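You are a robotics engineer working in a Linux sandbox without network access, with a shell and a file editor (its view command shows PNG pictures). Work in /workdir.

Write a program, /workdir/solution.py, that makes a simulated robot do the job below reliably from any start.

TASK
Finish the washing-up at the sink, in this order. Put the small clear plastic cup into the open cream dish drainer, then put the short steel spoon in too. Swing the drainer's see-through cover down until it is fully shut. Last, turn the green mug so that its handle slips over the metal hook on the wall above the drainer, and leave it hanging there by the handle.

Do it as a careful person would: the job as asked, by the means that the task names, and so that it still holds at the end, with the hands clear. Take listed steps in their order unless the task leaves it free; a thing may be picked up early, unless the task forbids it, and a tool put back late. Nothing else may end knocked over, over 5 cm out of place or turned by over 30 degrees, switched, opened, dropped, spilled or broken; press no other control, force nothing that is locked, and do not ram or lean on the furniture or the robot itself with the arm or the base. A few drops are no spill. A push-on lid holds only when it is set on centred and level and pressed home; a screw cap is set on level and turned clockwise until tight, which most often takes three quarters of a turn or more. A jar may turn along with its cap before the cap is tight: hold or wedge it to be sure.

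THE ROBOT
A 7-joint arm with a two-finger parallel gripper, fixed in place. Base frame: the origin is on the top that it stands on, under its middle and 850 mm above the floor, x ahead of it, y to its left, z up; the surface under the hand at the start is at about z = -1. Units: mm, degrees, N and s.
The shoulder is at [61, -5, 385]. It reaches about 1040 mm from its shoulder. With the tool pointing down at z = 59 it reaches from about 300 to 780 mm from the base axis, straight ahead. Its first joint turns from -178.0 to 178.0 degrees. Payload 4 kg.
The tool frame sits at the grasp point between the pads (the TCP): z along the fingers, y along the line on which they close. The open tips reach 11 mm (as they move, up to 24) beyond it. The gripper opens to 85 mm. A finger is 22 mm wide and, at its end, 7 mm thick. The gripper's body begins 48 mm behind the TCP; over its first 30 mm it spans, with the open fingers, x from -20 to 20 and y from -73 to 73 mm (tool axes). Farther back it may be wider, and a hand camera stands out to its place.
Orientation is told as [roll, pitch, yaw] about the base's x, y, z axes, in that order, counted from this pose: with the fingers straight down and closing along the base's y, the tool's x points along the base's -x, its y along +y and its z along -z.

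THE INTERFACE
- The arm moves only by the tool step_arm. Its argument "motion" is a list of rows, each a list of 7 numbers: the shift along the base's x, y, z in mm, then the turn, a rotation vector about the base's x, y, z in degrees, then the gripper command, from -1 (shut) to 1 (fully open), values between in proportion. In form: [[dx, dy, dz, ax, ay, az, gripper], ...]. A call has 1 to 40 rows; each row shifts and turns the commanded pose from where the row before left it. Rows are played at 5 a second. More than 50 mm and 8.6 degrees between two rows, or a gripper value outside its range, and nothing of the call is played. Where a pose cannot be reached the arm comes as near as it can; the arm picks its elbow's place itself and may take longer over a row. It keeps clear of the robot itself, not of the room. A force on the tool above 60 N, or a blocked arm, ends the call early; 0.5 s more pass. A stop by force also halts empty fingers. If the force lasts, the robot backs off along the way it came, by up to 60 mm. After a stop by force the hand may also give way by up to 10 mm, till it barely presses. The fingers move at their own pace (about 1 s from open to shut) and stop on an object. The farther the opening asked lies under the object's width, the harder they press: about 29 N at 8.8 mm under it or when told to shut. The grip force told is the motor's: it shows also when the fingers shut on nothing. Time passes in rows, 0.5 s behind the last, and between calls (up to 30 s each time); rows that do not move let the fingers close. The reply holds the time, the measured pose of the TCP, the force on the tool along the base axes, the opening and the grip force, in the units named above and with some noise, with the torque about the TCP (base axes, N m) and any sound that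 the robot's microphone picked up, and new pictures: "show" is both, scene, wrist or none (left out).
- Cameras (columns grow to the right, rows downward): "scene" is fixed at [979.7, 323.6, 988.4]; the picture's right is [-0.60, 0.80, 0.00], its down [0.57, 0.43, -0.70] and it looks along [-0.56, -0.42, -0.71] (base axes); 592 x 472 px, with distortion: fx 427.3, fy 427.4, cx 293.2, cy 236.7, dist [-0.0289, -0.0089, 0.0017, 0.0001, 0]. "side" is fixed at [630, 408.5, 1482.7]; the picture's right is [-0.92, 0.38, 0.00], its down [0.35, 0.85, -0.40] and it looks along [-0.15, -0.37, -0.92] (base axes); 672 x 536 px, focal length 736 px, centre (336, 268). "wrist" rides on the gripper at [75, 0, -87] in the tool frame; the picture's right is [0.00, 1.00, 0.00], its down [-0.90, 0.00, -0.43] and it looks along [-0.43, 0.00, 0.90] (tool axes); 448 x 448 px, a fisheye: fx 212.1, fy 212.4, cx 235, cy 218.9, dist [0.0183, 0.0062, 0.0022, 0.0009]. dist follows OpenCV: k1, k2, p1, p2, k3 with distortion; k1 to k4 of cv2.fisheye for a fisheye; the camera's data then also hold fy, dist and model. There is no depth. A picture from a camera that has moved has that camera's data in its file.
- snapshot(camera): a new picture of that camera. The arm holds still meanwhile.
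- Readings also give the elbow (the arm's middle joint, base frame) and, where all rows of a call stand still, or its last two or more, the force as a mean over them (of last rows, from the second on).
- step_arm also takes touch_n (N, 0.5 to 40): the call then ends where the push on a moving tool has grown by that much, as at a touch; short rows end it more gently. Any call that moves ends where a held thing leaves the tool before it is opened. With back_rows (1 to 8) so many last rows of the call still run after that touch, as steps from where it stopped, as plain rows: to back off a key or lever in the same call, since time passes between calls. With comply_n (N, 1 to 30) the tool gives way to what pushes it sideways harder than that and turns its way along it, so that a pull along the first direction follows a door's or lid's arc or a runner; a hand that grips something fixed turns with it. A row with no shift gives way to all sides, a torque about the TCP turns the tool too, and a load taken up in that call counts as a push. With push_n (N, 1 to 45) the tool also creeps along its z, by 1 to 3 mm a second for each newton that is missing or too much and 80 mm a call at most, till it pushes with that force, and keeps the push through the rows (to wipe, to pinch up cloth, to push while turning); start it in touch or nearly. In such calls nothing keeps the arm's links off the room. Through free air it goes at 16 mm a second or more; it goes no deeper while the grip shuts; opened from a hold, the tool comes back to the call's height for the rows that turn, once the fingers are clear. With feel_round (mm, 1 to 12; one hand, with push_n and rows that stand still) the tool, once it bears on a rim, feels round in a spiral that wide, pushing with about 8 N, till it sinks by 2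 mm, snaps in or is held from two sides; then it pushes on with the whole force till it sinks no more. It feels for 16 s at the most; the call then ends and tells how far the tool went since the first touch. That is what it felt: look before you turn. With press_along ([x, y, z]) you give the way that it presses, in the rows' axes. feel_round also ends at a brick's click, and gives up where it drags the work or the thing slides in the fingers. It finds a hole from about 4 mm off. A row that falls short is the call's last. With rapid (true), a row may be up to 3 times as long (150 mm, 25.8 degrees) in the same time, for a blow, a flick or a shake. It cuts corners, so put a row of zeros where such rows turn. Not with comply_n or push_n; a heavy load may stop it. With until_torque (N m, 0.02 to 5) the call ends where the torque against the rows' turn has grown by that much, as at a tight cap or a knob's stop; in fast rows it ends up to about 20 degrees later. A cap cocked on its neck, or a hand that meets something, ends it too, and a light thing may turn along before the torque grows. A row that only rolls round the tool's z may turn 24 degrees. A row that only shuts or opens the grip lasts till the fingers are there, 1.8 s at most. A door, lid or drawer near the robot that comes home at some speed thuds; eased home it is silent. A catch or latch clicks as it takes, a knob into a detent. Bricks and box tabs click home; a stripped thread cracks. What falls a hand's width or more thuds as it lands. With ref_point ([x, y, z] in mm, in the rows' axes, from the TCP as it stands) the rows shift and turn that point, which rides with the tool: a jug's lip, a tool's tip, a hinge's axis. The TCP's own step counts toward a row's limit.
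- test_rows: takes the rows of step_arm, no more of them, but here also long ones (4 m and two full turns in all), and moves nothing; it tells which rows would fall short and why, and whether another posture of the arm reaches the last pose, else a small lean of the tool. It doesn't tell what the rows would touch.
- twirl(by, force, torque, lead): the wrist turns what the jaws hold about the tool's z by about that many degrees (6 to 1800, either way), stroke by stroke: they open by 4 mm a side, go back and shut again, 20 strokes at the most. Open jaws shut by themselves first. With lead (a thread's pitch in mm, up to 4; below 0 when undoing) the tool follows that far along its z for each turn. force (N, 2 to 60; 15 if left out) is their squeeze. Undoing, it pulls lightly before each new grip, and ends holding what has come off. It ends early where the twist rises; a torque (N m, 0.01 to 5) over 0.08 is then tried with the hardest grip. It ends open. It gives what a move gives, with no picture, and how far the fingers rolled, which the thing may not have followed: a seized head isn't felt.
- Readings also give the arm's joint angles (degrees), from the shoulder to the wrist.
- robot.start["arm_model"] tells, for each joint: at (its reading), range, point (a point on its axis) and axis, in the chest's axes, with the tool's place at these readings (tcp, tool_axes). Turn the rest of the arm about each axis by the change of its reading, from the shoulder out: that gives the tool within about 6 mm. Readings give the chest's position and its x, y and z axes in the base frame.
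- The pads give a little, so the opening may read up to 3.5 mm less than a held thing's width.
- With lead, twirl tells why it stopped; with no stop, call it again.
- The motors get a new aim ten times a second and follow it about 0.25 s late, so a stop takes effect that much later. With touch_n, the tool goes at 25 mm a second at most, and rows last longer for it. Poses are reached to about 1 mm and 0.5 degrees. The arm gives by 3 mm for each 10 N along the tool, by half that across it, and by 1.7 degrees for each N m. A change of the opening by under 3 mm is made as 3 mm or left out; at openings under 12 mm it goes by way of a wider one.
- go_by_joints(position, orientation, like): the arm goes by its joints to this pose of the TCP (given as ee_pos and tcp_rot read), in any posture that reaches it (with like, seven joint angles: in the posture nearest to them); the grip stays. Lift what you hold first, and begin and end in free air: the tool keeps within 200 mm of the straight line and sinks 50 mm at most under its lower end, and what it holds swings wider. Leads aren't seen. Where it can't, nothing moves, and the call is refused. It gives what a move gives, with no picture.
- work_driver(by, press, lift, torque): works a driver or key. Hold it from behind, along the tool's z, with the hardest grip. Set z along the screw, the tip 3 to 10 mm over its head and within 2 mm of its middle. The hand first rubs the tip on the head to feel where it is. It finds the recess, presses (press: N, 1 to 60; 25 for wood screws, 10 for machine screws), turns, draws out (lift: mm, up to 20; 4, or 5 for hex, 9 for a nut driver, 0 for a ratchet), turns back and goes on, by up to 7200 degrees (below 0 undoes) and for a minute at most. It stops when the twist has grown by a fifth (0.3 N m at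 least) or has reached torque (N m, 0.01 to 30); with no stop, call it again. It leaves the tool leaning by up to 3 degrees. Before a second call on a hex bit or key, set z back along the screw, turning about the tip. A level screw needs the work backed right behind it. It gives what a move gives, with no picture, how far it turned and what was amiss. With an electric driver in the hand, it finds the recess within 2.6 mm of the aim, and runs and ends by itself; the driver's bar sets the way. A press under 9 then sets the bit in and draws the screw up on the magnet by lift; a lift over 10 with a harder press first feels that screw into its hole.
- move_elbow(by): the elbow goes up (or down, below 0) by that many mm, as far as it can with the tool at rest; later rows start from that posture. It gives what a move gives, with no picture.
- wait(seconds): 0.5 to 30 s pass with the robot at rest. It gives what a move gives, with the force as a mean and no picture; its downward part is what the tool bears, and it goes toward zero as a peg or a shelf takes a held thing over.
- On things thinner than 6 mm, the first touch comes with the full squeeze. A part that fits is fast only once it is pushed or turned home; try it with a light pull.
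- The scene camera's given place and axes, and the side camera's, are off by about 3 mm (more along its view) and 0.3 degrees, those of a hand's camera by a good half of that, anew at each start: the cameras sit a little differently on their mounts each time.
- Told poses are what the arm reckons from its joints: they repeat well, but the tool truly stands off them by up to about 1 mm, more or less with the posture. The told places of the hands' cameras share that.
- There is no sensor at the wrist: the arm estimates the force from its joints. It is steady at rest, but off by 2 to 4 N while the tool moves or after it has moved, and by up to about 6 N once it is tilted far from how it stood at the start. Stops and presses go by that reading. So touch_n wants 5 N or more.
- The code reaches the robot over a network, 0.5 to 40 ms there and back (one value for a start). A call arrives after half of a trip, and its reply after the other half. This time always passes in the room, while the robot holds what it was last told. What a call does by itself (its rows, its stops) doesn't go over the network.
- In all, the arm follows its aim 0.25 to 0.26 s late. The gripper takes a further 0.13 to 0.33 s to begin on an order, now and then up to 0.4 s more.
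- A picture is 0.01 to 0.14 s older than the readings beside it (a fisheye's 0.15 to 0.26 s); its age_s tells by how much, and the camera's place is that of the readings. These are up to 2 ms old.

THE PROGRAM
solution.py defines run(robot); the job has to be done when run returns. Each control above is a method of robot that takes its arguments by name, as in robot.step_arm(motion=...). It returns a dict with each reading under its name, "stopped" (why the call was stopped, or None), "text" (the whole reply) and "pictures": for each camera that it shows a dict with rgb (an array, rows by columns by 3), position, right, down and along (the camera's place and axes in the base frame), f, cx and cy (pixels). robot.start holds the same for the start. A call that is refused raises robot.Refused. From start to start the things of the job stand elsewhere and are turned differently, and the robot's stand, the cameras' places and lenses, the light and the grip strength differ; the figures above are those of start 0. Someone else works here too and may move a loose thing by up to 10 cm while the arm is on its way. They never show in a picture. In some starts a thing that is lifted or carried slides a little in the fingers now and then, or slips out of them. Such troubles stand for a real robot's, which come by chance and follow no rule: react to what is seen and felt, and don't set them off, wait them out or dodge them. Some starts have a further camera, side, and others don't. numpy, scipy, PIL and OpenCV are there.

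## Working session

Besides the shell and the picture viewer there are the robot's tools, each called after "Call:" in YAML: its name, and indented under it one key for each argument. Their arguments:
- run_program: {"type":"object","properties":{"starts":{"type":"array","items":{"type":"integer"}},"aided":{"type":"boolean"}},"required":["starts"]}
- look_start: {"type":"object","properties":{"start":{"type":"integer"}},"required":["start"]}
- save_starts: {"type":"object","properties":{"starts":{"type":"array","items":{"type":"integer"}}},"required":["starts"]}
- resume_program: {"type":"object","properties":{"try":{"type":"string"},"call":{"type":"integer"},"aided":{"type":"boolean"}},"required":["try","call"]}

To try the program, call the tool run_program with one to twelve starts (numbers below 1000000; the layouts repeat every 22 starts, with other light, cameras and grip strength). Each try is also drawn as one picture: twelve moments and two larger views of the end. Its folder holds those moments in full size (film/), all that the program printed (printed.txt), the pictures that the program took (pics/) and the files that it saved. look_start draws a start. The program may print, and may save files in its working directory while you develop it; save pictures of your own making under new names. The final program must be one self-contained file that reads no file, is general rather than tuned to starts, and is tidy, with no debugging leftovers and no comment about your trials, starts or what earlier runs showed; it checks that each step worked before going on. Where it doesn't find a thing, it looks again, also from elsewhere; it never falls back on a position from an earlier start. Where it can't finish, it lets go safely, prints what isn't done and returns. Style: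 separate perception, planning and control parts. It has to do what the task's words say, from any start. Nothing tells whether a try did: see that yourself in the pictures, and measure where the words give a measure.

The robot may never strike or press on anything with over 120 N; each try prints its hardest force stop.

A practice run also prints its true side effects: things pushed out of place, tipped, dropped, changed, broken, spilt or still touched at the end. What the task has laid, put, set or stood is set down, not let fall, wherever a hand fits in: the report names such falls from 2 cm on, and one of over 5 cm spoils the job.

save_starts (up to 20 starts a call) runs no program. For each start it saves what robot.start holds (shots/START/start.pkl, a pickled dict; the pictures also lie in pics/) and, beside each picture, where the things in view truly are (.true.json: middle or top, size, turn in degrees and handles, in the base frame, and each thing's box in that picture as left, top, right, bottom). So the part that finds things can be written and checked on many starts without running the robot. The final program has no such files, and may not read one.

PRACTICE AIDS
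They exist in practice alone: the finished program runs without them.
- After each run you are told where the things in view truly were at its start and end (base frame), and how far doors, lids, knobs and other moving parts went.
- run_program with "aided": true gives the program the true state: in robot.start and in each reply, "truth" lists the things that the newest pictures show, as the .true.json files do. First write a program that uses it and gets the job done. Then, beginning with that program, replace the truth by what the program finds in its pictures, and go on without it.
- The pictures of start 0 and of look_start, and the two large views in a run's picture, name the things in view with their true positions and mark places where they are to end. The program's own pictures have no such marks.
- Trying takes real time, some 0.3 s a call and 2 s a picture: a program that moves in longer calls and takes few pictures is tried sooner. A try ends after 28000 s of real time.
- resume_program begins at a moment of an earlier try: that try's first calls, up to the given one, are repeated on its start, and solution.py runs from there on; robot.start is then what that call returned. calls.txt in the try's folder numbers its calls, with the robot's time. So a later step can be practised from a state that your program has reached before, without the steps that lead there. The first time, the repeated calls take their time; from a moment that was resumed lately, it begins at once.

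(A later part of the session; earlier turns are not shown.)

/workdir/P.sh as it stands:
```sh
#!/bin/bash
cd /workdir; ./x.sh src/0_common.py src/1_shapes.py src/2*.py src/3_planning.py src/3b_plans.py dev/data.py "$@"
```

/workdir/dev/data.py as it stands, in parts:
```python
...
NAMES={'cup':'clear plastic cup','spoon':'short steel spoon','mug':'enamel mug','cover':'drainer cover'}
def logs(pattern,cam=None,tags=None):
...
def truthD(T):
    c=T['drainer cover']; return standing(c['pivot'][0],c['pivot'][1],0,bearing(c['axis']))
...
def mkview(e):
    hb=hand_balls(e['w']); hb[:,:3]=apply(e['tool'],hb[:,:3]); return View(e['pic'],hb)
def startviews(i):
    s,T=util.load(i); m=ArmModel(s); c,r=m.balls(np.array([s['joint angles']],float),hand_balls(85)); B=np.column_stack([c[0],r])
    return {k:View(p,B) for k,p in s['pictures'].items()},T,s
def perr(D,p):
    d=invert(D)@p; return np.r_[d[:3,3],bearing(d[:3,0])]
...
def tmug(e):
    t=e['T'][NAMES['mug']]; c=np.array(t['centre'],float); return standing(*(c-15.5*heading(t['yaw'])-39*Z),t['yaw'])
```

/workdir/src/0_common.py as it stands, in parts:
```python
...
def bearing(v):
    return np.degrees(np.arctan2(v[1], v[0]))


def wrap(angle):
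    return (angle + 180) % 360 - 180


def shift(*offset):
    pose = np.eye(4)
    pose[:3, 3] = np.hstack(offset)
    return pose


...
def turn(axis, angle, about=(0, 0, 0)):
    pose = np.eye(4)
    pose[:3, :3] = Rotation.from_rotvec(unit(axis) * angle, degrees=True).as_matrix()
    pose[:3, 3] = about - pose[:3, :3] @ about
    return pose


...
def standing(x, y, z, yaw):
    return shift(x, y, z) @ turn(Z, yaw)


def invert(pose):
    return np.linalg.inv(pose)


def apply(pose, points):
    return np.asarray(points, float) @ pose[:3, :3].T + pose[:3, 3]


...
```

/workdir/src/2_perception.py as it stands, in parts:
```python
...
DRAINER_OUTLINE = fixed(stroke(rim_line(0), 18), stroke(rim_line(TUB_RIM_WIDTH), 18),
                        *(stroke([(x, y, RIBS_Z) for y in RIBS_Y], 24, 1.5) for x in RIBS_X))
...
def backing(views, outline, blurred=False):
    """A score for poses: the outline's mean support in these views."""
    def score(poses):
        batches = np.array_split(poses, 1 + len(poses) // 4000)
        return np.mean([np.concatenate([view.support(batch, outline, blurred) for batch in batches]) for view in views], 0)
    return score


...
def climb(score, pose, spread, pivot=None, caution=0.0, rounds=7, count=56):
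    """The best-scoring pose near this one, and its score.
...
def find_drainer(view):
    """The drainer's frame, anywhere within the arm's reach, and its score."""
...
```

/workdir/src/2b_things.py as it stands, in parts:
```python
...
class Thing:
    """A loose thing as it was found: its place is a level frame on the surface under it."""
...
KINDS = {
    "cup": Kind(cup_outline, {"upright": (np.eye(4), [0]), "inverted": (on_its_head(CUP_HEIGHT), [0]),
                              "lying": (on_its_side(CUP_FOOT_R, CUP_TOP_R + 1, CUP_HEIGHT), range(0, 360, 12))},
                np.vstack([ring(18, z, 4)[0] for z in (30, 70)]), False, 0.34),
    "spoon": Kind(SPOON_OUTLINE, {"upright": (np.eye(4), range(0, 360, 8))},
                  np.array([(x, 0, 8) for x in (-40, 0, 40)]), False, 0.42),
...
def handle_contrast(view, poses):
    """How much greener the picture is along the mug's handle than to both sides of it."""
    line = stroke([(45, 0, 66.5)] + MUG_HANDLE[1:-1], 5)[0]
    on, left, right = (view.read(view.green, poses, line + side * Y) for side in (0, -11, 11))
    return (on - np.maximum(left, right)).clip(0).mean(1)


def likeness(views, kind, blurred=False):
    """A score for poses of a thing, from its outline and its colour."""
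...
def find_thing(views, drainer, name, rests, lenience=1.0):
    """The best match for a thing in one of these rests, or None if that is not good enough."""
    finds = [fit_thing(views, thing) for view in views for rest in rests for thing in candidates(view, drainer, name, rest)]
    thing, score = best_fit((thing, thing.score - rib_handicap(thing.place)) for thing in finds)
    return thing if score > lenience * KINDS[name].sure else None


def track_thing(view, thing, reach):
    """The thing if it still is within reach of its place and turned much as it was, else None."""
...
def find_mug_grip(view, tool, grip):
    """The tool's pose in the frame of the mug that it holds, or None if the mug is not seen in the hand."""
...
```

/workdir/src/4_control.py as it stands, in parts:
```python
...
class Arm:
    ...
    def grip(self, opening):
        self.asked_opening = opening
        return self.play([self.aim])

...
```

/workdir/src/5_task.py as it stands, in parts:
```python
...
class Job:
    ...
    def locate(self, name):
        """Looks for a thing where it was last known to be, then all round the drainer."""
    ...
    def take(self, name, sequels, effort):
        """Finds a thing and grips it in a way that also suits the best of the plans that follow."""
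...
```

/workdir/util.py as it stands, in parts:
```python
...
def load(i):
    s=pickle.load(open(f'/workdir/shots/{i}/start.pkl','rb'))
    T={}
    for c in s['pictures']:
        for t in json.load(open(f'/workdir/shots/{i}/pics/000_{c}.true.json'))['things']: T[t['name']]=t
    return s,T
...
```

```bash
cd /workdir && cat dev/debug.py dev/data.py dev/mock.py dev/p29.py dev/p23.py; cat x.sh; ls runs
```

```text
import pickle, sys, time, traceback
np.set_printoptions(precision=1,suppress=True,linewidth=220)
class Spy:
    def __init__(s,robot):
        s._r=robot; s.start=robot.start; s.Refused=robot.Refused; s.log=[]; s.n=0; s.last=robot.start; s.calls=[]
    def where(s):
        f=sys._getframe(2); out=[]
        while f:
            if isinstance(f.f_locals.get('self'),Job) and f.f_code.co_name not in ('persist','<lambda>','go','check','stow','<genexpr>','wrapped'):
                out.append(f.f_code.co_name+(':'+f.f_locals['name'] if f.f_code.co_name=='put_in' else ''))
            f=f.f_back
        return '.'.join(out[::-1])
    def __getattr__(s,name):
        f=getattr(s._r,name)
        def g(**kw):
            s.n+=1; tag=s.where()
            try: r=f(**kw)
            except s.Refused as e:
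                print('#',s.n,name,'REFUSED',str(e)[:90]); raise
            if name=='snapshot':
                s.log.append(dict(n=s.n,tag=tag,cam=kw['camera'],pic=r['pictures'][kw['camera']],ee=s.last['ee_pos'],rot=s.last['tcp_rot'],q=s.last['joint angles'],w=s.last['gripper_width'],truth=r.get('truth'),drainer=JOB.room.drainer,hook=JOB.room.hook))
                print(f"# {s.n} t{s.last['time_s']:.0f} pic {len(s.log)-1} {tag} w{s.last['gripper_width']}")
            elif 'ee_pos' in r:
                s.last=r; s.calls.append((s.n,name,tag,kw,{k:v for k,v in r.items() if k not in ('pictures','truth')}))
                known=('time_s','ee_pos','tcp_rot','wrist_f','wrist_t','gripper_w','grasp_f','joint','elbow','chest','stops so','hardest press','mean force')
                extra=[l for l in r['text'].split('\n') if not l.startswith(known) and 'as much as was asked' not in l]
                if extra or 'touch_n' in kw:
                    D=JOB.room.drainer
                    print(f"# {s.n} t{r['time_s']:.0f} {name[:4]} {tag} D",apply(invert(D),r['ee_pos']) if D is not None else '','F',r['wrist_force'],'w',r['gripper_width'],[e[:80] for e in extra] if extra else ('touched' if r['stopped'] else 'free'))
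            return r
        return g
def show(v):
    D=JOB.room.drainer
    if isinstance(v,Thing): return f'{v.rest} {v.score:.2f} {apply(invert(D),v.place[:3,3])} yaw {bearing((invert(D)@v.place)[:3,0]):.0f}'
    if isinstance(v,Plan): return f'score {v.score:.0f} pen {v.penalty:.0f} q {v.joints.round().astype(int)}'+(f' grip {v.grip[:3,3]} {v.grip[:3,2]}' if v.grip is not None else '')+(f' goal {v.goal[:2,3]} {bearing(v.goal[:3,0]):.0f}' if isinstance(v.goal,np.ndarray) else f' {v.goal or ""}')
    if isinstance(v,tuple): return ' '.join(map(show,v))
    if isinstance(v,np.ndarray) and v.shape==(4,4): return f'{v[:3,3]} {bearing(v[:3,0]):.1f}'
    if isinstance(v,(float,np.floating)): return f'{v:.2f}'
    return str(v)
def traced(f,quiet=lambda *a:False):
    def wrapped(*a,**k):
        t=time.process_time(); v=f(*a,**k)
        if JOB.room.drainer is not None and not quiet(*a): print('    ',f.__name__,*[x for x in a if isinstance(x,str)],show(v),'(%.1fs)'%(time.process_time()-t))
        return v
    return wrapped
for _n in ('find_thing','track_thing','find_mug_grip','mug_hangs','find_open_cover','find_low_cover','refine_hook','find_hook'): globals()[_n]=traced(globals()[_n])
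Planner.choose=traced(Planner.choose,lambda s,plans,*a:len(plans[0].poses)==1); Planner.choose_with_sequel=traced(Planner.choose_with_sequel)
_init=Job.__init__
def _keep(self,robot):
    global JOB; JOB=self; _init(self,robot)
Job.__init__=_keep
_watch=Room.watch_drainer
def _w(self,view):
    before=self.drainer; ok=_watch(self,view)
    if ok: print('     drainer',show(self.drainer),'moved',show(invert(before)@self.drainer))
    return ok
Room.watch_drainer=_w
_run=run
def run(robot):
    spy=Spy(robot)
    try: _run(spy)
    finally:
        print('end t',spy.last['time_s'],'drainer',show(JOB.room.drainer))
        pickle.dump(spy.log,open('log.pkl','wb')); pickle.dump(spy.calls,open('calls.pkl','wb'))
import pickle,glob,time,util
np.set_printoptions(precision=1,suppress=True,linewidth=220)
NAMES={'cup':'clear plastic cup','spoon':'short steel spoon','mug':'enamel mug','cover':'drainer cover'}
def logs(pattern,cam=None,tags=None):
    for f in sorted(glob.glob(f'/workdir/runs/{pattern}/log.pkl')):
        L=pickle.load(open(f,'rb')); run=f.split('/')[-2]; st=int(run.split('start')[1]); T={}
        for k,l in enumerate(L):
            for t in l.get('truth') or []: T[t['name']]=t
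            if (cam is None or l['cam']==cam) and (tags is None or l['tag'] in tags):
                e=dict(l); e['T']=dict(T); e['live']={t['name'] for t in l.get('truth') or []}; e['id']=f'{run}:{k}:{l["tag"]}'; e['start']=st
                p=shift(l['ee']); p[:3,:3]=Rotation.from_euler('xyz',l['rot'],degrees=True).as_matrix()@np.diag([-1.,1,-1]); e['tool']=p
                yield e
def truthD(T):
    c=T['drainer cover']; return standing(c['pivot'][0],c['pivot'][1],0,bearing(c['axis']))
def crop(pic,P,half,size=400,stretch=True):
    uv=util.project(pic,np.asarray(P,float)); s=size/(2*half)
    M=np.array([[s,0,size/2-s*uv[0]],[0,s,size/2-s*uv[1]]]); im=cv2.warpAffine(np.ascontiguousarray(pic['rgb'][...,::-1]),M,(size,size),flags=cv2.INTER_CUBIC)
    if stretch:
        lo,hi=np.percentile(im,[3,97]); im=np.clip((im.astype(float)-lo)/(hi-lo+1)*235+10,0,255).astype(np.uint8)
    return im,M
def dots(im,M,pic,P,col=(0,0,255),r=1):
    for uv in util.project(pic,np.reshape(P,(-1,3))):
        q=M@np.r_[uv,1]
        if np.all(np.abs(q)<5000): cv2.circle(im,(int(round(q[0])),int(round(q[1]))),r,col,-1)
def label(im,text,y=14): cv2.putText(im,text,(3,y),0,0.45,(0,255,255),1); return im
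def sheet(ims,cols,name='a'):
    ims=list(ims)
    while len(ims)%cols: ims.append(np.zeros_like(ims[0]))
    cv2.imwrite(f'/workdir/view/{name}.png',np.vstack([np.hstack(ims[i:i+cols]) for i in range(0,len(ims),cols)]))
def mkview(e):
    hb=hand_balls(e['w']); hb[:,:3]=apply(e['tool'],hb[:,:3]); return View(e['pic'],hb)
def startviews(i):
    s,T=util.load(i); m=ArmModel(s); c,r=m.balls(np.array([s['joint angles']],float),hand_balls(85)); B=np.column_stack([c[0],r])
    return {k:View(p,B) for k,p in s['pictures'].items()},T,s
def perr(D,p):
    d=invert(D)@p; return np.r_[d[:3,3],bearing(d[:3,0])]
def tspoon(e):
    t=e['T'][NAMES['spoon']]; c=t['centre']; return standing(c[0],c[1],c[2]-4,t['yaw']+90)
def tmug(e):
    t=e['T'][NAMES['mug']]; c=np.array(t['centre'],float); return standing(*(c-15.5*heading(t['yaw'])-39*Z),t['yaw'])
"""kinematic stand-in for the robot, with perception replaced by the truth; for logic and planning only"""
import sys,time,collections
class Mock:
    class Refused(Exception): pass
    def __init__(s,i,seed=0,move=0.0,slip=0.0):
        s.start,T=util.load(i); s.m=ArmModel(s.start); s.q=np.array(s.start['joint angles'],float); s.p=s.m.forward(s.q[None])[0][0]; s.w=85.; s.t=0
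        s.rng=np.random.default_rng(seed+1000*i); s.D=truthD(T); s.W=s.D@shift(72,-175,0); e={'T':T}; c=T[NAMES['cup']]['centre']
        s.things={'cup':Thing('cup','upright',standing(c[0],c[1],3,bearing(s.D[:3,0])),.5),'spoon':Thing('spoon','upright',tspoon(e),.5),'mug':Thing('mug','upright',tmug(e),.8)}
        s.cover=112; s.held=None; s.hung=False; s.slip=slip; s.notes=[]; s.mingap=(99,'')
        for n in s.things:
            if s.rng.random()<move: s.shove(n,100)
    def shove(s,n,r,rest=None):
        t=s.things[n]
        for _ in range(200):
            p=apply(invert(s.D),t.place[:3,3])+s.rng.uniform(.3,1)*r*heading(s.rng.uniform(0,360)); m=40 if n!='spoon' else 25
            if rest=='lying': m=48
            if in_tub(t.place[:3,3]@np.zeros((3,3))+apply(invert(s.D),t.place[:3,3])) and rest:
                if not(-165+m<p[0]<-m and -110+m<p[1]<185-m): continue
                p[2]=18
            else:
                if (abs(p[0])<190+m and p[1]<212+m) or p[0]>305 and p[1]<320 or p[1]>385 or p[1]<-30: continue
                p[2]=3
            pl=s.D@standing(*p,s.rng.uniform(0,360) if (rest and (n!='cup' or rest=='lying')) else bearing((invert(s.D)@t.place)[:3,0]))
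            if all(distance(pl,o.place)[0]>(100 if 'spoon' not in (k,n) else 85) for k,o in s.things.items() if k!=n):
                s.things[n]=replace(t,place=pl,rest=rest or t.rest); s.notes.append(f'{n} {rest or "moved"} {p.round()}'); return
    def reply(s,stop=None):
        a=Rotation.from_matrix(s.p[:3,:3]@TOOL_DOWN).as_euler('xyz',degrees=True)
        return {'ee_pos':s.p[:3,3].tolist(),'tcp_rot':a.tolist(),'joint angles':s.q.tolist(),'gripper_width':s.w,'stopped':stop,'time_s':s.t,'pictures':{}}
    def carry(s):
        if s.held in s.things:
            t=s.things[s.held]; s.things[s.held]=replace(t,place=s.p@invert(s.g))
            if s.rng.random()<s.slip and s.things[s.held].place[2,3]>25:
                n=s.held; s.held=None; s.w=0; p=s.things[n].place; s.things[n]=replace(t,place=standing(p[0,3],p[1,3],3,0))
                s.shove(n,80,'upright' if n=='spoon' else s.rng.choice(['lying','lying','upright'] if n=='cup' else ['lying left','lying right','upright'])); return 'held thing left'
    def step_arm(s,motion,touch_n=None):
        assert 1<=len(motion)<=40
        for r in motion:
            assert np.linalg.norm(r[:3])<=50 and np.linalg.norm(r[3:6])<=8.6,r
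            n=s.p.copy(); n[:3,3]+=r[:3]; n[:3,:3]=Rotation.from_rotvec(r[3:6],degrees=True).as_matrix()@n[:3,:3]; s.t+=.2
            if touch_n and s.held in s.things:
                pl=n@invert(s.g); d=apply(invert(s.D),pl[:3,3])
                if r[2]<0 and pl[2,3]<(17 if in_tub(d) else 2): return s.reply('touch')
                if pl[2,3]>400 and np.dot(r[:3],s.W[:3,1])>1.5 and touch_n==5: return s.reply('touch')
            if touch_n and n[2,3]<24 and r[2]<0 and s.w<30: return s.reply('touch')
            q,miss=s.m.solve(s.q[None],n,10)
            if miss[0]>3: return s.reply('fell short')
            s.q=q[0]; s.p=n; w=(r[6]+1)*42.5
            if w==0 and not s.held and s.w>0:
                near=[k for k,t in s.things.items() if np.linalg.norm(apply(t.pose,(0,0,10 if k=='spoon' else 55))-n[:3,3])<50]
                if np.linalg.norm(apply(s.D@cover_pose(s.cover),TAB)-n[:3,3])<30: s.held='cover'; s.w=5
                elif near: s.held=near[0]; s.g=invert(s.things[s.held].place)@n; s.w=7
                else: s.w=0
            elif w>0:
                if s.held=='cover': s.cover=0
                if s.held=='mug' and n[2,3]>400: s.hung=True
                s.held=None; s.w=w
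            if s.carry(): return s.reply('held thing left')
        s.t+=.5; return s.reply()
    def go_by_joints(s,position,orientation,like):
        s.t+=1+Planner.travel(s.q,np.array(like))/40; s.q=np.array(like); s.p=s.m.forward(s.q[None])[0][0]; return s.reply(s.carry())
    def wait(s,seconds): s.t+=seconds; return s.reply()
    def snapshot(s,camera): return {'pictures':{camera:None}}
class View:
    def __init__(s,pic,balls): s.eye=(M.p@CAMERA_IN_TOOL)[:3,3]
def _over(s,views):
    s.drainer=M.D; s.hook=M.W; s.cover_angle=M.cover if M.cover>20 else None
    for n in ('cup','mug'): s.things.setdefault(n,M.things[n])
Room.take_overview=_over; Room.watch_drainer=lambda s,v:True
def find_thing(views,D,name,rests,l=1):
    t=M.things[name]; return t if t.rest in rests and np.linalg.norm((t.place[:3,3]-views[0].eye)[:2])<200 else None
def track_thing(v,t,reach): u=M.things[t.name]; return u if distance(u.place,t.place)[0]<reach+5 else None
find_mug_grip=lambda v,tool,g:g@turn(Z,3); mug_hangs=lambda v,h:M.hung
find_open_cover=lambda v,D:(M.cover,.6); find_low_cover=lambda v,D:(M.cover,.4); refine_hook=lambda v,h:(M.W,.5); find_hook=lambda v,D:(M.W,.5)
def trial(i,**k):
    global M
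    M=Mock(i,**k); t=time.time(); import io
    buf=io.StringIO()
    with contextlib.redirect_stdout(buf): run(M)
    out=buf.getvalue().strip().split('\n')
    print(i,'OK ' if out[-1].startswith('Done') and not any('may not' in o for o in out) else 'BAD',f'sim {M.t:.0f}s cpu {time.time()-t:.0f}s',M.notes,[o.replace('Mishap: ','') for o in out if not o.startswith('Done') and 'slipped' not in o],flush=True)
K=KINDS['mug']; K.sure=0
for e in logs('01[237]_start*','wrist',('mugview','hang_mug.take.locate.look_from','mughover','hang_mug.take')):
    v=mkview(e); D=truthD(e['T']); T=tmug(e)
    f=find_thing([v],D,'mug',['upright']); yaws=np.arange(0,360,3); P=np.array([f.place@turn(Z,a) for a in yaws]); sc=likeness([v],K)(P)
    true=np.abs(wrap(yaws+perr(T,f.place)[3]))<15
    g=track_thing(v,Thing('mug','upright',T@standing(2,-2,0,3),0),9)
    print(f"{e['id'][:34]:34s} {f.score:.2f}",perr(T,f.place)[[0,1,3]],'true yaw %.2f other %.2f'%(sc[true].max(),sc[~true].max()),'contrast %.2f'%handle_contrast(v,T[None])[0],'| track %.2f'%g.score,perr(T,g.place)[[0,1,3]])
for i in range(28):
    V,T,s=startviews(i); TD=truthD(T); out=f'{i:2d}'
    for cam in ('scene','side'):
        if cam not in V: continue
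        v=V[cam]; D,sc=find_drainer(v)
        for name in ('mug','cup','spoon'):
            t0=time.time(); f=find_thing(v,D,name,['upright']); t=T.get(NAMES[name])
            if f is None or t is None: out+=f' | {cam} {name} none'; continue
            c=apply(invert(D)@f.pose,dict(cup=(0,0,40.5),spoon=(0,0,4),mug=(15.5,0,39))[name]); d=np.linalg.norm(c-apply(invert(TD),t['centre']))
            ye=wrap(bearing((invert(D)@f.pose)[:3,0])-(t['yaw']-bearing(TD[:3,0])))
            out+=f" | {cam[:2]} {name} {f.score:.2f} d{d:4.0f}"+(f' y{ye:4.0f}' if name=='mug' else '')+f" {time.time()-t0:.1f}s"
    print(out)
#!/bin/bash
# concatenate the given files and run them
cd /workdir; f=$(mktemp /workdir/.run_XXXX.py); cat "$@" > $f; python3 $f; rm -f $f
003_start0
004_start0
005_start1
006_start2
007_start2
008_start2
009_start2
010_start2
011_start2
012_start0
012_start1
013_start0
013_start2
013_start3
013_start4
013_start5
013_start6
014_start2
015_start0
016_start0
017_start0
017_start10
017_start11
017_start12
017_start13
017_start14
017_start15
017_start16
017_start17
017_start7
017_start8
017_start9
```

```bash
cd /workdir && cat > dev/p29.py <<'E'
K=KINDS['mug']; K.sure=0.3
for e in logs('01[237]_start*','wrist',('mugview','hang_mug.take.locate.look_from','mughover','hang_mug.take')):
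    if NAMES['mug'] not in e['T']: continue
    v=mkview(e); D=truthD(e['T']); T=tmug(e)
    f=find_thing([v],D,'mug',['upright']); 
    g=track_thing(v,Thing('mug','upright',T@standing(2,-2,0,3),0),9)
    gs=('| track %.2f'%g.score,perr(T,g.place)[[0,1,3]]) if g else ('track none',)
    if f is None: print(f"{e['id'][:40]:40s} none",*gs); continue
    yaws=np.arange(0,360,3); P=np.array([f.place@turn(Z,a) for a in yaws]); sc=likeness([v],K)(P)
    true=np.abs(wrap(yaws+perr(T,f.place)[3]))<15
    print(f"{e['id'][:40]:40s} {f.score:.2f}",perr(T,f.place)[[0,1,3]],'true yaw %.2f other %.2f'%(sc[true].max(),sc[~true].max()),'contrast %.2f'%handle_contrast(v,T[None])[0],*gs)
E
time ./P.sh dev/p29.py
```

```text
012_start1:28:mugview                    1.05 [ 1.3  0.3 -0.4] true yaw 1.05 other 0.73 contrast 0.88 | track 1.05 [ 1.3  0.1 -0.3]
012_start1:31:mughover                   0.81 [ 0.7  0.6 -1.2] true yaw 0.81 other 0.76 contrast 0.62 | track 0.81 [ 0.7  0.5 -0.9]
013_start0:47:mugview                    0.88 [-0.3 -1.1 -2.5] true yaw 0.88 other 0.73 contrast 0.52 | track 0.88 [-0.4 -1.2 -2.3]
013_start0:50:mughover                   0.83 [ 2.   0.8 -0.4] true yaw 0.83 other 0.79 contrast 0.52 | track 0.83 [ 2.   0.8 -0.4]
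013_start0:67:mugview                    none track none
013_start2:28:mugview                    0.94 [ 0.7 -0.1 -1. ] true yaw 0.94 other 0.67 contrast 0.46 | track 0.94 [ 0.7 -0.5 -0.7]
013_start2:31:mughover                   0.75 [-0.5 -1.1 -0.8] true yaw 0.75 other 0.71 contrast 0.26 | track 0.75 [-0.5 -1.2 -0.7]
013_start3:28:mugview                    0.91 [ 2.6 -0.5  0.6] true yaw 0.91 other 0.68 contrast 0.59 | track 0.91 [ 2.5 -0.6  0.7]
013_start3:31:mughover                   0.65 [-0.4 -1.6 48.1] true yaw 0.64 other 0.66 contrast 0.03 | track 0.65 [-1.3 -1.2  5.7]
013_start4:28:mugview                    0.96 [-1.3 -0.2  0.8] true yaw 0.96 other 0.64 contrast 0.78 | track 0.96 [-1.3 -0.1  0.7]
013_start4:31:mughover                   0.71 [-2.3  0.1 -0.3] true yaw 0.71 other 0.66 contrast 0.31 | track 0.71 [-2.3  0.1 -0.3]
013_start5:40:mugview                    0.94 [ 1.1  2.1 -0.6] true yaw 0.94 other 0.68 contrast 0.44 | track 0.94 [ 1.1  2.  -0.5]
013_start5:43:mughover                   0.86 [ 0.1  2.6 -1.9] true yaw 0.86 other 0.78 contrast 0.57 | track 0.86 [ 0.2  2.7 -1.9]
013_start6:36:mugview                    0.88 [ 0.2 -0.4 -0.5] true yaw 0.88 other 0.70 contrast 0.19 | track 0.88 [ 0.1 -0.2 -0.7]
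013_start6:39:mughover                   0.79 [  -0.    -1.5 -140.8] true yaw 0.76 other 0.79 contrast 0.17 | track 0.78 [ 0.7 -1.3 -2.4]
017_start0:13:hang_mug.take.locate.look_ 0.87 [-0.3 -1.1 -2. ] true yaw 0.87 other 0.69 contrast 0.41 | track 0.87 [-0.3 -1.3 -1.6]
017_start0:14:hang_mug.take              0.82 [ 1.7  1.8 -1.7] true yaw 0.82 other 0.77 contrast 0.54 | track 0.82 [ 2.   1.6 -1.3]
017_start10:12:hang_mug.take.locate.look 0.99 [4.2 1.2 1.2] true yaw 0.99 other 0.69 contrast 0.34 | track 0.99 [4.2 0.9 1.3]
017_start10:13:hang_mug.take             0.70 [-0.2 -2.  45.5] true yaw 0.66 other 0.70 contrast 0.09 | track 0.67 [ 0.9 -2.6  1.3]
017_start11:13:hang_mug.take.locate.look 0.93 [-1.9 -0.  -2.8] true yaw 0.93 other 0.70 contrast 0.42 | track 0.93 [-1.9 -0.2 -2.6]
017_start11:14:hang_mug.take             0.79 [ 2.3 -0.2  0.9] true yaw 0.79 other 0.69 contrast 0.65 | track 0.79 [ 2.2 -0.1  0.9]
017_start12:11:hang_mug.take.locate.look 0.92 [ 4.8 -0.1  0.9] true yaw 0.92 other 0.68 contrast 0.52 | track 0.92 [ 4.9 -0.2  1. ]
017_start12:12:hang_mug.take             0.72 [ 0.  -0.5 -8.2] true yaw 0.72 other 0.69 contrast 0.00 | track 0.72 [ 0.2 -0.4  5.4]
017_start13:11:hang_mug.take.locate.look 0.99 [ 3.6 -0.7  1.3] true yaw 0.99 other 0.68 contrast 0.87 | track 0.99 [ 3.7 -0.6  1.2]
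017_start13:12:hang_mug.take             0.73 [-0.6 -2.8 13.8] true yaw 0.73 other 0.72 contrast 0.00 | track 0.73 [-0.7 -3.2  6.4]
017_start14:12:hang_mug.take.locate.look 0.97 [ 1.6 -0.1  0.8] true yaw 0.97 other 0.69 contrast 0.71 | track 0.97 [ 1.6 -0.1  0.9]
017_start14:13:hang_mug.take             0.67 [   2.7    2.6 -174.3] true yaw 0.64 other 0.67 contrast 0.21 | track 0.65 [ 2.2  2.3 -2.3]
017_start15:13:hang_mug.take.locate.look 0.87 [-2.2  0.9 -2. ] true yaw 0.87 other 0.70 contrast 0.56 | track 0.87 [-2.2  0.9 -1.9]
017_start15:14:hang_mug.take             0.68 [ -1.9   1.  -59. ] true yaw 0.66 other 0.69 contrast 0.03 | track 0.66 [-1.4  1.1 -3.8]
017_start15:22:hang_mug.take.locate.look 0.86 [-1.8  2.7 -3.7] true yaw 0.86 other 0.69 contrast 0.64 | track 0.86 [-1.6  2.4 -3.5]
017_start15:23:hang_mug.take             0.76 [-2.2 -0.8 -1. ] true yaw 0.76 other 0.72 contrast 0.31 | track 0.76 [-2.2 -0.8 -0.8]
017_start16:13:hang_mug.take.locate.look 0.88 [ 1.3 -0.7 -1.6] true yaw 0.88 other 0.71 contrast 0.42 | track 0.88 [ 1.3 -1.  -1.2]
017_start16:14:hang_mug.take             0.70 [ -2.9  -3.2 -22.6] true yaw 0.69 other 0.70 contrast 0.00 | track 0.70 [-2.6 -3.2 -3.2]
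017_start17:11:hang_mug.take.locate.look 0.88 [ 1.5  1.5 -0.3] true yaw 0.88 other 0.72 contrast 0.26 | track 0.88 [ 1.4  1.6 -0.3]
017_start17:12:hang_mug.take             0.74 [ 0.6 -0.7 16.6] true yaw 0.74 other 0.74 contrast 0.00 | track 0.74 [ 0.2 -1.   6.1]
017_start7:11:hang_mug.take.locate.look_ 0.92 [-1.9  0.4 -0.8] true yaw 0.92 other 0.72 contrast 0.50 | track 0.92 [-1.9  0.1 -0.5]
017_start7:12:hang_mug.take              0.76 [-0.7 -2.1 15.7] true yaw 0.76 other 0.76 contrast 0.00 | track 0.75 [-0.7 -2.2  5.8]
017_start8:11:hang_mug.take.locate.look_ 1.00 [ 4.2 -0.6  1.6] true yaw 1.00 other 0.71 contrast 0.75 | track 1.00 [ 4.3 -0.8  1.7]
017_start8:12:hang_mug.take              0.68 [-1.6 -1.2  2.3] true yaw 0.68 other 0.67 contrast 0.13 | track 0.68 [-1.5 -1.   2.3]
017_start8:15:hang_mug.take.locate.look_ 0.94 [ 4.9 -1.2  1.1] true yaw 0.94 other 0.69 contrast 0.68 | track 0.94 [ 4.8 -1.4  1.3]
017_start8:16:hang_mug.take              0.66 [-1.7 -2.4  4.2] true yaw 0.66 other 0.65 contrast 0.11 | track 0.67 [-1.6 -1.6 -2.1]
017_start8:19:hang_mug.take.locate.look_ 0.96 [ 4.6 -2.1  0.4] true yaw 0.96 other 0.71 contrast 0.71 | track 0.96 [ 4.6 -2.2  0.5]
017_start8:20:hang_mug.take              0.82 [ 3.7  0.8 -0.3] true yaw 0.82 other 0.73 contrast 0.77 | track 0.82 [ 3.7  0.5 -0.1]
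017_start9:16:hang_mug.take.locate.look_ 1.05 [-0.8 -0.7  0.2] true yaw 1.05 other 0.74 contrast 0.78 | track 1.05 [-0.8 -0.8  0.3]
017_start9:17:hang_mug.take              0.76 [ -1.7  -0.1 170. ] true yaw 0.73 other 0.76 contrast 0.09 | track 0.75 [-2.4 -0.2 -2.2]
real	0m14.367s
user	0m13.796s
sys	0m0.619s
```

```bash
cd /workdir && cat > dev/p23.py <<'E'
for k in KINDS.values(): k.sure=0
for i in range(28):
    V,T,s=startviews(i); TD=truthD(T); out=f'{i:2d}'
    for cam in ('scene','side'):
        if cam not in V: continue
        v=V[cam]; D,sc=find_drainer(v)
        for name in ('mug','cup'):
            t0=time.time(); f=find_thing([v],D,name,['upright']); t=T.get(NAMES[name])
            if f is None or t is None: out+=f' | {cam} {name} none'; continue
            c=apply(invert(D)@f.pose,dict(cup=(0,0,40.5),spoon=(0,0,4),mug=(15.5,0,39))[name]); d=np.linalg.norm(c-apply(invert(TD),t['centre']))
            ye=wrap(bearing((invert(D)@f.pose)[:3,0])-(t['yaw']-bearing(TD[:3,0])))
            out+=f" | {cam[:2]} {name} {f.score:.2f} d{d:4.0f}"+(f' y{ye:4.0f}' if name=='mug' else '')
    print(out,flush=True)
E
time ./P.sh dev/p23.py; cat dev/p26.py dev/p27.py dev/p28.py
```

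```text
 0 | sc mug 0.59 d  31 y 147 | sc cup 0.42 d   4 | si mug 0.66 d   1 y  -1 | si cup 0.46 d   4
 1 | sc mug 0.65 d   2 y   0 | sc cup 0.49 d   1 | si mug 0.51 d   0 y  -2 | si cup 0.53 d   1
 2 | sc mug 0.72 d   3 y   1 | sc cup 0.41 d   2 | si mug 0.60 d   3 y  -1 | si cup 0.67 d   1
 3 | sc mug 0.64 d   1 y   0 | sc cup 0.29 d 616 | si mug 0.82 d   4 y   1 | si cup 0.57 d 249
 4 | sc mug 0.74 d   2 y   1 | sc cup 0.46 d   2 | si mug 0.61 d   2 y   2 | si cup 0.50 d   1
 5 | sc mug 0.59 d   1 y   2 | sc cup 0.26 d   5 | si mug 0.55 d   2 y  -7 | si cup 0.56 d   1
 6 | sc mug 0.61 d   1 y   1 | sc cup 0.47 d   2 | si mug 0.65 d   0 y   1 | si cup 0.37 d 215
 7 | sc mug 0.69 d   1 y  -1 | sc cup 0.39 d   2 | si mug 0.73 d   1 y  -1 | si cup 0.58 d   3
 8 | sc mug 0.68 d   1 y   4 | sc cup 0.35 d   3 | si mug 0.75 d   0 y   1 | si cup 0.70 d   1
 9 | sc mug 0.58 d   2 y  -1 | sc cup 0.53 d   4 | si mug 0.82 d   2 y  -1 | si cup 0.55 d   2
10 | sc mug 0.64 d   1 y   1 | sc cup 0.34 d   1 | si mug 0.55 d   6 y -17 | si cup 0.71 d   1
11 | sc mug 0.59 d   2 y  -2 | sc cup 0.44 d   2 | si mug 0.72 d   1 y  -2 | si cup 0.52 d   2
12 | sc mug 0.68 d  20 y -63 | sc cup 0.41 d   3 | si mug 0.86 d   2 y  -0 | si cup 0.65 d   2
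13 | sc mug 0.62 d   4 y  -3 | sc cup 0.37 d   1 | si mug 0.57 d   2 y   2 | si cup 0.46 d   2
14 | sc mug 0.71 d   1 y   1 | sc cup 0.32 d   6 | si mug 0.50 d   7 y -28 | si cup 0.66 d   3
15 | sc mug 0.74 d   2 y  -2 | sc cup 0.41 d   2 | si mug 0.70 d   2 y  -0 | si cup 0.70 d   2
16 | sc mug 0.77 d   1 y  -4 | sc cup 0.42 d   4 | si mug 0.63 d   1 y  -1 | si cup 0.52 d   2
17 | sc mug 0.62 d   3 y  -2 | sc cup 0.46 d   1 | si mug 0.61 d   2 y   2 | si cup 0.53 d   2
18 | sc mug 0.68 d   2 y  -2 | sc cup 0.43 d   4 | si mug 0.48 d   1 y   1 | si cup 0.51 d   1
19 | sc mug 0.63 d   1 y  -2 | sc cup 0.39 d   3 | si mug 0.85 d   2 y  -0 | si cup 0.64 d   1
20 | sc mug 0.54 d   4 y   1 | sc cup 0.45 d   2 | side mug none | si cup 0.59 d   1
21 | sc mug 0.69 d   1 y  -1 | sc cup 0.39 d   2 | si mug 0.64 d   1 y   1 | si cup 0.56 d   2
22 | sc mug 0.66 d   2 y  -1 | sc cup 0.41 d   2 | si mug 0.82 d   1 y   2 | si cup 0.63 d   1
23 | sc mug 0.64 d   2 y  -1 | sc cup 0.40 d   4 | si mug 0.65 d   2 y   0 | si cup 0.66 d   1
24 | sc mug 0.66 d   1 y  -2 | sc cup 0.45 d   1 | si mug 0.51 d   4 y -13 | si cup 0.65 d   1
25 | sc mug 0.70 d   1 y  -3 | sc cup 0.41 d   1 | si mug 0.46 d   3 y -17 | si cup 0.59 d   3
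26 | sc mug 0.61 d   1 y  -1 | sc cup 0.44 d   2 | si mug 0.59 d   2 y   2 | si cup 0.48 d   2
27 | sc mug 0.70 d   5 y   1 | sc cup 0.47 d   2 | si mug 0.60 d   4 y   0 | si cup 0.58 d   2
def tthing(name,e):
    t=e['T'][NAMES[name]]; c=np.array(t['centre'],float)
    p={'cup':lambda:standing(c[0],c[1],c[2]-41,0),'spoon':lambda:tspoon(e),'mug':lambda:tmug(e)}[name]()
    return Thing(name,'upright',p,0)
rng=np.random.default_rng(1)
for k in KINDS.values(): k.sure=0
for name,tags in (('cup',('cuphover','cupleft')),('spoon',('spoonhover','spoonleft')),('mug',('mughover',))):
  for e in logs('01[23]_start*','wrist',tags):
    v=mkview(e); T=tthing(name,e); t0=time.time()
    f=track_thing(v,replace(T,place=T.place@standing(*rng.normal(0,3,2),0,rng.normal(0,2))),15); dt=time.time()-t0
    false=[]
    for r in (30,45,70,100):
        fs=[]
        for a in range(0,360,45):
            g=track_thing(v,replace(T,place=T.place@standing(*(r*heading(a)),0)),15)
            fs.append(0 if g is None or distance(g.place,T.place)[0]<8 else g.score)
        false.append(max(fs))
    print(f"{e['id']:28s} {f.score:.2f} err",perr(T.place,f.place),'false',' '.join('%.2f'%x for x in false),'%.2fs'%dt)
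for run in ('012_start1','013_start2','013_start3','013_start4','013_start5','013_start6'):
    hov=list(logs(run,'wrist',['mughover']))[-1]; g=list(logs(run,'wrist',['muggrip']))[-1]; grip=invert(tmug(hov))@g['tool']
    e=list(logs(run,'wrist',['prehang']))[-1]; v=mkview(e); c=e['T'][NAMES['mug']]['centre']; out=[]
    for p in (np.eye(4),turn(Y,12),turn(Y,-20),shift(4,0,-5)@turn(Y,6)):
        t0=time.time(); f=find_mug_grip(v,e['tool'],grip@p); out.append(None if f is None else (apply(e['tool']@invert(f),(15.5,0,39))-c,apply(invert(f),(67,0,45))))
    print(run,*out,'%.2f'%(time.time()-t0))
    for tag in ('hook1','hook2','hung'):
      for e in logs(run,None,[tag]):
        v=mkview(e); W=truthD(e['T'])@shift(72,-175,0); steps=(-15,0,15)
        print('     ',tag,e['cam'],'%.2f'%v.read(v.green,W[None],lattice(steps,40,np.add(steps,441))[:,:3,3]).mean(),end='')
    print()
for run in ('013_start5','013_start4','012_start1'):
  for e in logs(run,'wrist'):
    v=mkview(e); D=truthD(e['T'])
    p,s=climb(backing([v],DRAINER_OUTLINE),D,(3,3,0,0,0,0.8)); g,gs=find_drainer(v)
    print(f"{e['id']:28s} local {s:.2f}",perr(D,p),f'global {gs:.2f}',perr(D,g))
for e in logs('01[23]_start*','wrist',('drainer','shut','tabhover')):
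    v=mkview(e); D=truthD(e['T']); p,s=climb(backing([v],DRAINER_OUTLINE),D,(3,3,0,0,0,0.8))
    print(f"{e['id']:28s} {s:.2f} true {e['T']['drainer cover']['now']} open %.1f %.2f"%find_open_cover(v,p),'low %.1f %.2f'%find_low_cover(v,p), apply(invert(D),v.eye))
for run in ('012_start1','013_start0','013_start2','013_start3','013_start4','013_start5','013_start6'):
    a=list(logs(run,'wrist',['hook1']))[0]; b=list(logs(run,'wrist',['hook2']))[0]; W=truthD(a['T'])@shift(72,-175,0); out=[]
    V=[mkview(a),mkview(b)]
    for off in ((0,0,0),(-7,4,8),(12,-9,-5),(-20,10,15)):
        h,s=refine_hook(V,W@shift(off)); out.append(f'{perr(W,h)[:3]} {s:.2f}')
    h,s=find_hook(V[1],truthD(a['T']))
    print(run,*out,'wide',perr(W,h)[:3],round(s,2))
real	0m49.189s
user	0m49.257s
sys	0m1.569s
```

```bash
cd /workdir && cat > dev/p30.py <<'E'
def toolof(r):
    p=shift(r['ee_pos']); p[:3,:3]=Rotation.from_euler('xyz',r['tcp_rot'],degrees=True).as_matrix()@np.diag([-1.,1,-1]); return p
for run in sorted(glob.glob('runs/017_*')):
    run=run.split('/')[-1]; C=pickle.load(open(f'runs/{run}/calls.pkl','rb')); L=list(logs(run,'wrist'))
    for e in L:
        if not e['tag'].endswith('present_mug'): continue
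        hov=[l for l in L if l['tag']=='hang_mug.take' and l['n']<e['n']][-1]
        g=[c for c in C if c[2]=='hang_mug.take' and c[0]<e['n']][-1]; grip=invert(tmug(hov))@toolof(g[4])
        v=mkview(e); c=e['T'][NAMES['mug']]['centre']; out=[]
        for p in (np.eye(4),turn(Y,12),turn(Y,-20),shift(4,0,-5)@turn(Y,6)):
            f=find_mug_grip(v,e['tool'],grip@p)
            out.append(None if f is None else (apply(e['tool']@invert(f),(15.5,0,39))-c).round(1))
        print(e['id'][:16],*out,'score %.2f'%likeness([v],KINDS['mug'])((e['tool']@invert(f))[None])[0],'nominal',apply(e['tool']@invert(grip),(15.5,0,39))-c,flush=True)
E
time ./P.sh dev/p30.py
```

```text
017_start0:15:ha [-0.5  0.3  1.8] [-0.8  0.6  1.9] [-0.8  0.6  2. ] [ 1.8 -1.6  0.3] score 0.73 nominal [ 0.4  1.6 -0.8]
017_start10:14:h [-2.7 -2.5 -2.6] [-3.1 -2.3 -2.1] [-4.5 -3.2 -5. ] [-4.4 -3.4 -5.4] score 0.51 nominal [-2.1  0.5 -1.7]
017_start11:15:h [-0.  -4.3  2.3] [-0.1 -4.3  2.3] [-3.  -4.2  2.3] [ 0.8 -3.8  2.3] score 0.70 nominal [0.4 1.1 1.1]
017_start12:13:h [-3.4  0.7  0.8] [-3.4  0.7  0.9] [-3.4  0.6  0.8] [-1.6  0.1 -0.4] score 0.54 nominal [-0.3 -2.2  2.1]
017_start13:13:h [-1.5  0.4 -1.8] [-1.7  0.3 -1.6] [-0.2 -0.9 -2. ] [-0.1 -1.  -2.2] score 0.50 nominal [ 0.9 -1.   0.7]
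017_start14:14:h [ 0.3 -1.  -0.2] [ 0.3 -1.  -0. ] [ 0.3 -1.  -0.3] [ 1.1 -0.5 -2.1] score 0.61 nominal [-1.   1.2 -2.1]
017_start15:15:h [ 1.5 -1.4 -0.7] [ 1.5 -1.5 -0.6] [ 1.5 -1.4 -0.7] [ 1.9 -1.4 -1.6] score 0.62 nominal [ 0.8 -1.7 -1.8]
017_start15:16:h [ 1.6 -1.9 -0.6] [ 1.6 -1.8 -0.6] [ 1.6 -1.9 -0.6] [ 1.6 -1.8 -0.8] score 0.66 nominal [ 0.7 -1.4 -2.4]
017_start15:17:h [ 1.4 -1.3  0.5] [ 1.7 -1.4  0.5] [ 1.1 -1.3 -1.3] [ 1.5 -1.4 -2.1] score 0.61 nominal [ 0.2 -1.2 -2.3]
017_start15:18:h [ 1.8 -1.5  1.2] [ 1.8 -1.5  1.1] [ 1.8 -1.5  1.1] [ 1.2 -1.  -1. ] score 0.59 nominal [ 0.  -1.3 -1.7]
017_start15:19:h [ 1.3 -1.2 -0.8] [ 1.4 -1.3 -0.6] [ 1.3 -1.3 -0.8] [ 1.3 -1.3 -1. ] score 0.66 nominal [ 0.5 -1.5 -2.2]
017_start15:24:h [5.  2.6 0.7] [4.9 2.6 0.8] [5.1 2.6 0.8] [5.3 2.5 0.7] score 0.64 nominal [ 0.2 -6.1  8.4]
017_start16:15:h [ 3.9  2.5 -3.5] [ 5.   2.6 -2.9] [ 4.2  2.  -4.1] [ 6.   2.1 -3.2] score 0.53 nominal [ 5.4 -1.1  4.1]
017_start17:13:h [-2.3 -0.7  0.5] [-1.9 -1.1 -0.2] [ 0.8 -1.8 -0.4] [ 1.9 -2.1 -1.9] score 0.50 nominal [ 0.8 -1.3  0.1]
017_start7:13:ha [ 0.8  1.9 -3.3] [ 0.8  1.9 -3.4] [-0.5  1.5 -2. ] [ 0.9  1.7 -3.6] score 0.59 nominal [ 1.4 -2.1 -0.4]
017_start8:21:ha [ 2.7  1.2 -2.2] [ 4.3  5.8 -5.2] [ 2.7  1.2 -2.2] [ 4.2  5.5 -7.9] score 0.81 nominal [-1.9  7.1 -0. ]
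017_start9:18:ha [-2.3  0.4 -0.4] [-2.2  0.4 -0.3] [-2.3  0.3 -0.2] [-3.7  3.2 -8.8] score 0.75 nominal [ 0.4 -1.8 -1. ]
real	0m11.504s
user	0m11.295s
sys	0m0.179s
```

```bash
cd /workdir && cat > dev/p31.py <<'E'
for e in logs('017_start*','wrist'):
    if not (e['tag'].endswith('look_from') or e['tag'].endswith('swing_cover')): continue
    v=mkview(e); D=truthD(e['T'])
    p,s=climb(backing([v],DRAINER_OUTLINE),e['drainer'],(3,3,0,0,0,0.8)); t,ts=climb(backing([v],DRAINER_OUTLINE),D,(1,1,0,0,0,0.3))
    if max(s,ts)>0.42: print(f"{e['id'][4:44]:40s} prior",perr(D,e['drainer'])[[0,1,3]],f"local {s:.2f}",perr(D,p)[[0,1,3]],f'from truth {ts:.2f}',perr(D,t)[[0,1,3]],'eye',apply(invert(D),v.eye).round())
E
time ./P.sh dev/p31.py
```

```text
start0:8:shut_cover.look_from            prior [-2.1 -3.5 -0. ] local 0.64 [-1.6  6.8 -0.7] from truth 0.64 [-1.3  3.6 -0.3] eye [-32. 267. 420.]
start0:9:shut_cover.swing_cover          prior [-1.5  6.6 -0.7] local 0.62 [ 1.6  2.2 -0.8] from truth 0.62 [ 1.7  2.3 -0.6] eye [-20.  -5. 710.]
start0:10:shut_cover.look_from           prior [-0.5  0.7  0.2] local 0.64 [ 2.3 -0.1  0.5] from truth 0.64 [ 2.3 -0.1  0.5] eye [ -1. 241. 351.]
start0:13:hang_mug.take.locate.look_from prior [1.2 0.1 0.3] local 0.55 [1.2 0.4 0.1] from truth 0.55 [1.3 0.3 0.1] eye [265.  45. 358.]
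start10:7:shut_cover.look_from           prior [-4.2 -1.8 -0.5] local 0.56 [ 3.6 -0.4  0.8] from truth 0.56 [2.9 0.1 0.6] eye [-32. 267. 421.]
start10:8:shut_cover.swing_cover         prior [ 3.5 -0.4  0.8] local 0.60 [ 1.7  4.5 -0.3] from truth 0.60 [ 1.4  3.8 -0.1] eye [ 33.  -9. 709.]
start10:9:shut_cover.look_from           prior [ 2.4 -0.8  0. ] local 0.62 [ 2.3 -3.6  0. ] from truth 0.61 [ 1.4 -1.9 -0.1] eye [  2. 238. 351.]
start11:8:shut_cover.look_from           prior [-3.3  0.2 -0.2] local 0.64 [-0.8  3.1 -0.2] from truth 0.64 [-0.8  3.2 -0.1] eye [-33. 271. 420.]
start11:9:shut_cover.swing_cover         prior [-0.8  3.2 -0.1] local 0.62 [ 1.1  2.3 -0.5] from truth 0.62 [ 1.1  2.3 -0.5] eye [-21.  -9. 710.]
start11:10:shut_cover.look_from          prior [-0.6 -0.1 -0.3] local 0.65 [ 1.   2.6 -0.3] from truth 0.65 [ 1.1  2.5 -0.2] eye [ -1. 240. 351.]
start12:6:shut_cover.look_from           prior [-4.4 -1.9  0.2] local 0.62 [-1.4 -2.8 -0.5] from truth 0.62 [-1.3 -2.3 -0.4] eye [-35. 268. 420.]
start12:7:shut_cover.swing_cover         prior [-1.4 -2.7 -0.5] local 0.59 [4.1 3.4 0.3] from truth 0.59 [3.  3.  0.1] eye [-21. -12. 710.]
start12:8:shut_cover.look_from           prior [ 4.2  0.6 -0.1] local 0.57 [ 2.3 -3.6 -0.2] from truth 0.56 [ 1.9 -0.1 -0.4] eye [  5. 240. 350.]
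start13:6:shut_cover.look_from           prior [-2.4 -0.9  0.1] local 0.60 [-2.5 -1.9 -0.3] from truth 0.60 [-2.4 -1.7 -0.4] eye [-33. 269. 420.]
start13:7:shut_cover.swing_cover         prior [-2.5 -2.  -0.3] local 0.56 [ 4.1 -1.2  0.3] from truth 0.56 [ 2.7 -0.7  0. ] eye [-22. -11. 710.]
start13:8:shut_cover.look_from           prior [-0.6  0.3 -0.1] local 0.67 [ 1.  -3.7  0.1] from truth 0.65 [ 0.8 -0.2 -0.1] eye [ -1. 240. 351.]
start14:7:shut_cover.look_from           prior [-1.7 -0.7  0.2] local 0.64 [ 2.9 -3.5  0.3] from truth 0.62 [ 1.5 -1.9 -0.1] eye [-32. 269. 420.]
start14:8:shut_cover.swing_cover         prior [ 2.9 -3.5  0.3] local 0.53 [ 3.8 -2.6 -0.3] from truth 0.53 [ 1.1 -2.1 -0.1] eye [-15. -12. 710.]
start14:9:shut_cover.look_from           prior [ 3.8 -1.  -0.3] local 0.59 [-0.9 -1.6 -0.2] from truth 0.59 [-0.9 -1.6 -0.2] eye [  5. 239. 350.]
start15:8:shut_cover.look_from           prior [ 0.1 -0.7 -0.1] local 0.63 [ 0.8 -2.3 -0.2] from truth 0.63 [ 0.7 -2.2 -0.2] eye [-29. 268. 421.]
start15:9:shut_cover.swing_cover         prior [ 0.8 -2.4 -0.2] local 0.60 [ 2.1 -1.1 -0. ] from truth 0.60 [ 2. -1. -0.] eye [-18. -12. 710.]
start15:10:shut_cover.look_from          prior [ 1.3 -0.7 -0.1] local 0.66 [-0.3 -3.  -0.1] from truth 0.66 [-0.9  0.  -0.4] eye [  2. 239. 350.]
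start16:8:shut_cover.look_from           prior [-3.2 -1.  -0.5] local 0.61 [-1.2 -2.5 -0.2] from truth 0.61 [-1.2 -2.3 -0.2] eye [-29. 270. 420.]
start16:9:shut_cover.swing_cover         prior [-1.2 -2.5 -0.2] local 0.61 [ 5.5  6.7 -0.1] from truth 0.57 [2.8 3.5 0.1] eye [-19. -10. 710.]
start16:10:shut_cover.look_from          prior [ 5.4  1.  -0.1] local 0.64 [ 3.5 -1.9 -0.2] from truth 0.63 [ 3.1  2.6 -0.4] eye [  7. 242. 351.]
start16:13:hang_mug.take.locate.look_fro prior [ 3.6  1.8 -0.4] local 0.42 [-1.4  3.9 -0.7] from truth 0.42 [-1.4  3.6 -0.6] eye [280.  37. 279.]
start17:6:shut_cover.look_from           prior [ 0.3 -0.5 -0. ] local 0.64 [ 0.7  0.3 -0.6] from truth 0.64 [ 0.7  0.3 -0.6] eye [-29. 269. 420.]
start17:7:shut_cover.swing_cover         prior [ 0.7  0.3 -0.6] local 0.62 [ 1.5 -0.9 -0.5] from truth 0.62 [ 1.4 -0.9 -0.5] eye [-18.  -9. 710.]
start17:8:shut_cover.look_from           prior [ 0.3  0.5 -0.2] local 0.61 [ 2.  -1.1  0.2] from truth 0.61 [ 2.  -1.1  0.1] eye [  2. 241. 351.]
start17:11:hang_mug.take.locate.look_fro prior [ 1.5 -0.4  0.2] local 0.51 [-0.3  1.9 -0.1] from truth 0.51 [-0.3  1.9 -0.1] eye [259.  58. 359.]
start7:6:shut_cover.look_from            prior [-5.2 -3.6 -0.6] local 0.56 [ 4.1 -2.5  0.3] from truth 0.55 [ 2.7 -0.6  0. ] eye [-32. 267. 420.]
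start7:7:shut_cover.swing_cover          prior [ 4.2 -2.6  0.4] local 0.67 [-0.4  8.1 -0.3] from truth 0.64 [-1.   4.5 -0.1] eye [-15.  -7. 710.]
start7:8:shut_cover.look_from            prior [-0.3  0.9  0.1] local 0.60 [-0.  -1.2 -0.1] from truth 0.60 [ 0.  -1.2 -0.1] eye [ -1. 241. 350.]
start8:6:shut_cover.look_from            prior [-2.4 -2.4  0.3] local 0.58 [-2.2 -1.7 -0.1] from truth 0.58 [-2.3 -1.7 -0.1] eye [-33. 267. 420.]
start8:7:shut_cover.swing_cover          prior [-2.2 -1.7 -0.1] local 0.60 [6.5 3.5 0.2] from truth 0.59 [ 3.4  2.7 -0. ] eye [-21. -10. 711.]
start8:8:shut_cover.look_from            prior [ 6.6 -0.7  0.2] local 0.63 [ 5.1 -3.5  0.4] from truth 0.58 [ 3.4  0.7 -0. ] eye [  6. 239. 350.]
start9:4:put_in:cup.take.locate.look_fro prior [-0.5  1.5 -0.3] local 0.54 [ 0.9  0.9 -0.3] from truth 0.54 [ 0.8  0.9 -0.3] eye [-108.  120.  279.]
start9:5:put_in:cup.take.locate.look_fro prior [ 0.8  0.9 -0.3] local 0.45 [-1.3  1.9 -0.7] from truth 0.45 [-1.3  1.9 -0.7] eye [-16. 118. 279.]
start9:6:put_in:cup.take.locate.look_fro prior [ 0.8  0.9 -0.3] local 0.63 [0.5 1.7 0. ] from truth 0.63 [0.6 1.8 0.1] eye [-139.  112.  279.]
start9:7:put_in:cup.take.locate.look_fro prior [ 0.5  1.2 -0.1] local 0.48 [-0.6  2.6 -0.2] from truth 0.48 [-0.6  2.6 -0.2] eye [-50. 113. 278.]
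start9:11:shut_cover.look_from           prior [ 0.4  1.4 -0.1] local 0.67 [-0.6  0.7  0.2] from truth 0.67 [-0.6  0.7  0.2] eye [-29. 272. 421.]
start9:12:shut_cover.swing_cover         prior [-0.1  1.7 -0.1] local 0.66 [ 1.1  1.7 -0.8] from truth 0.66 [ 1.   1.6 -0.7] eye [-20.  -7. 710.]
start9:13:shut_cover.look_from           prior [-1.3 -1.6  0.1] local 0.68 [-0.7 -0.3  0.2] from truth 0.68 [-0.6 -0.3  0.2] eye [ -2. 239. 350.]
real	0m7.306s
user	0m6.953s
sys	0m0.446s
```

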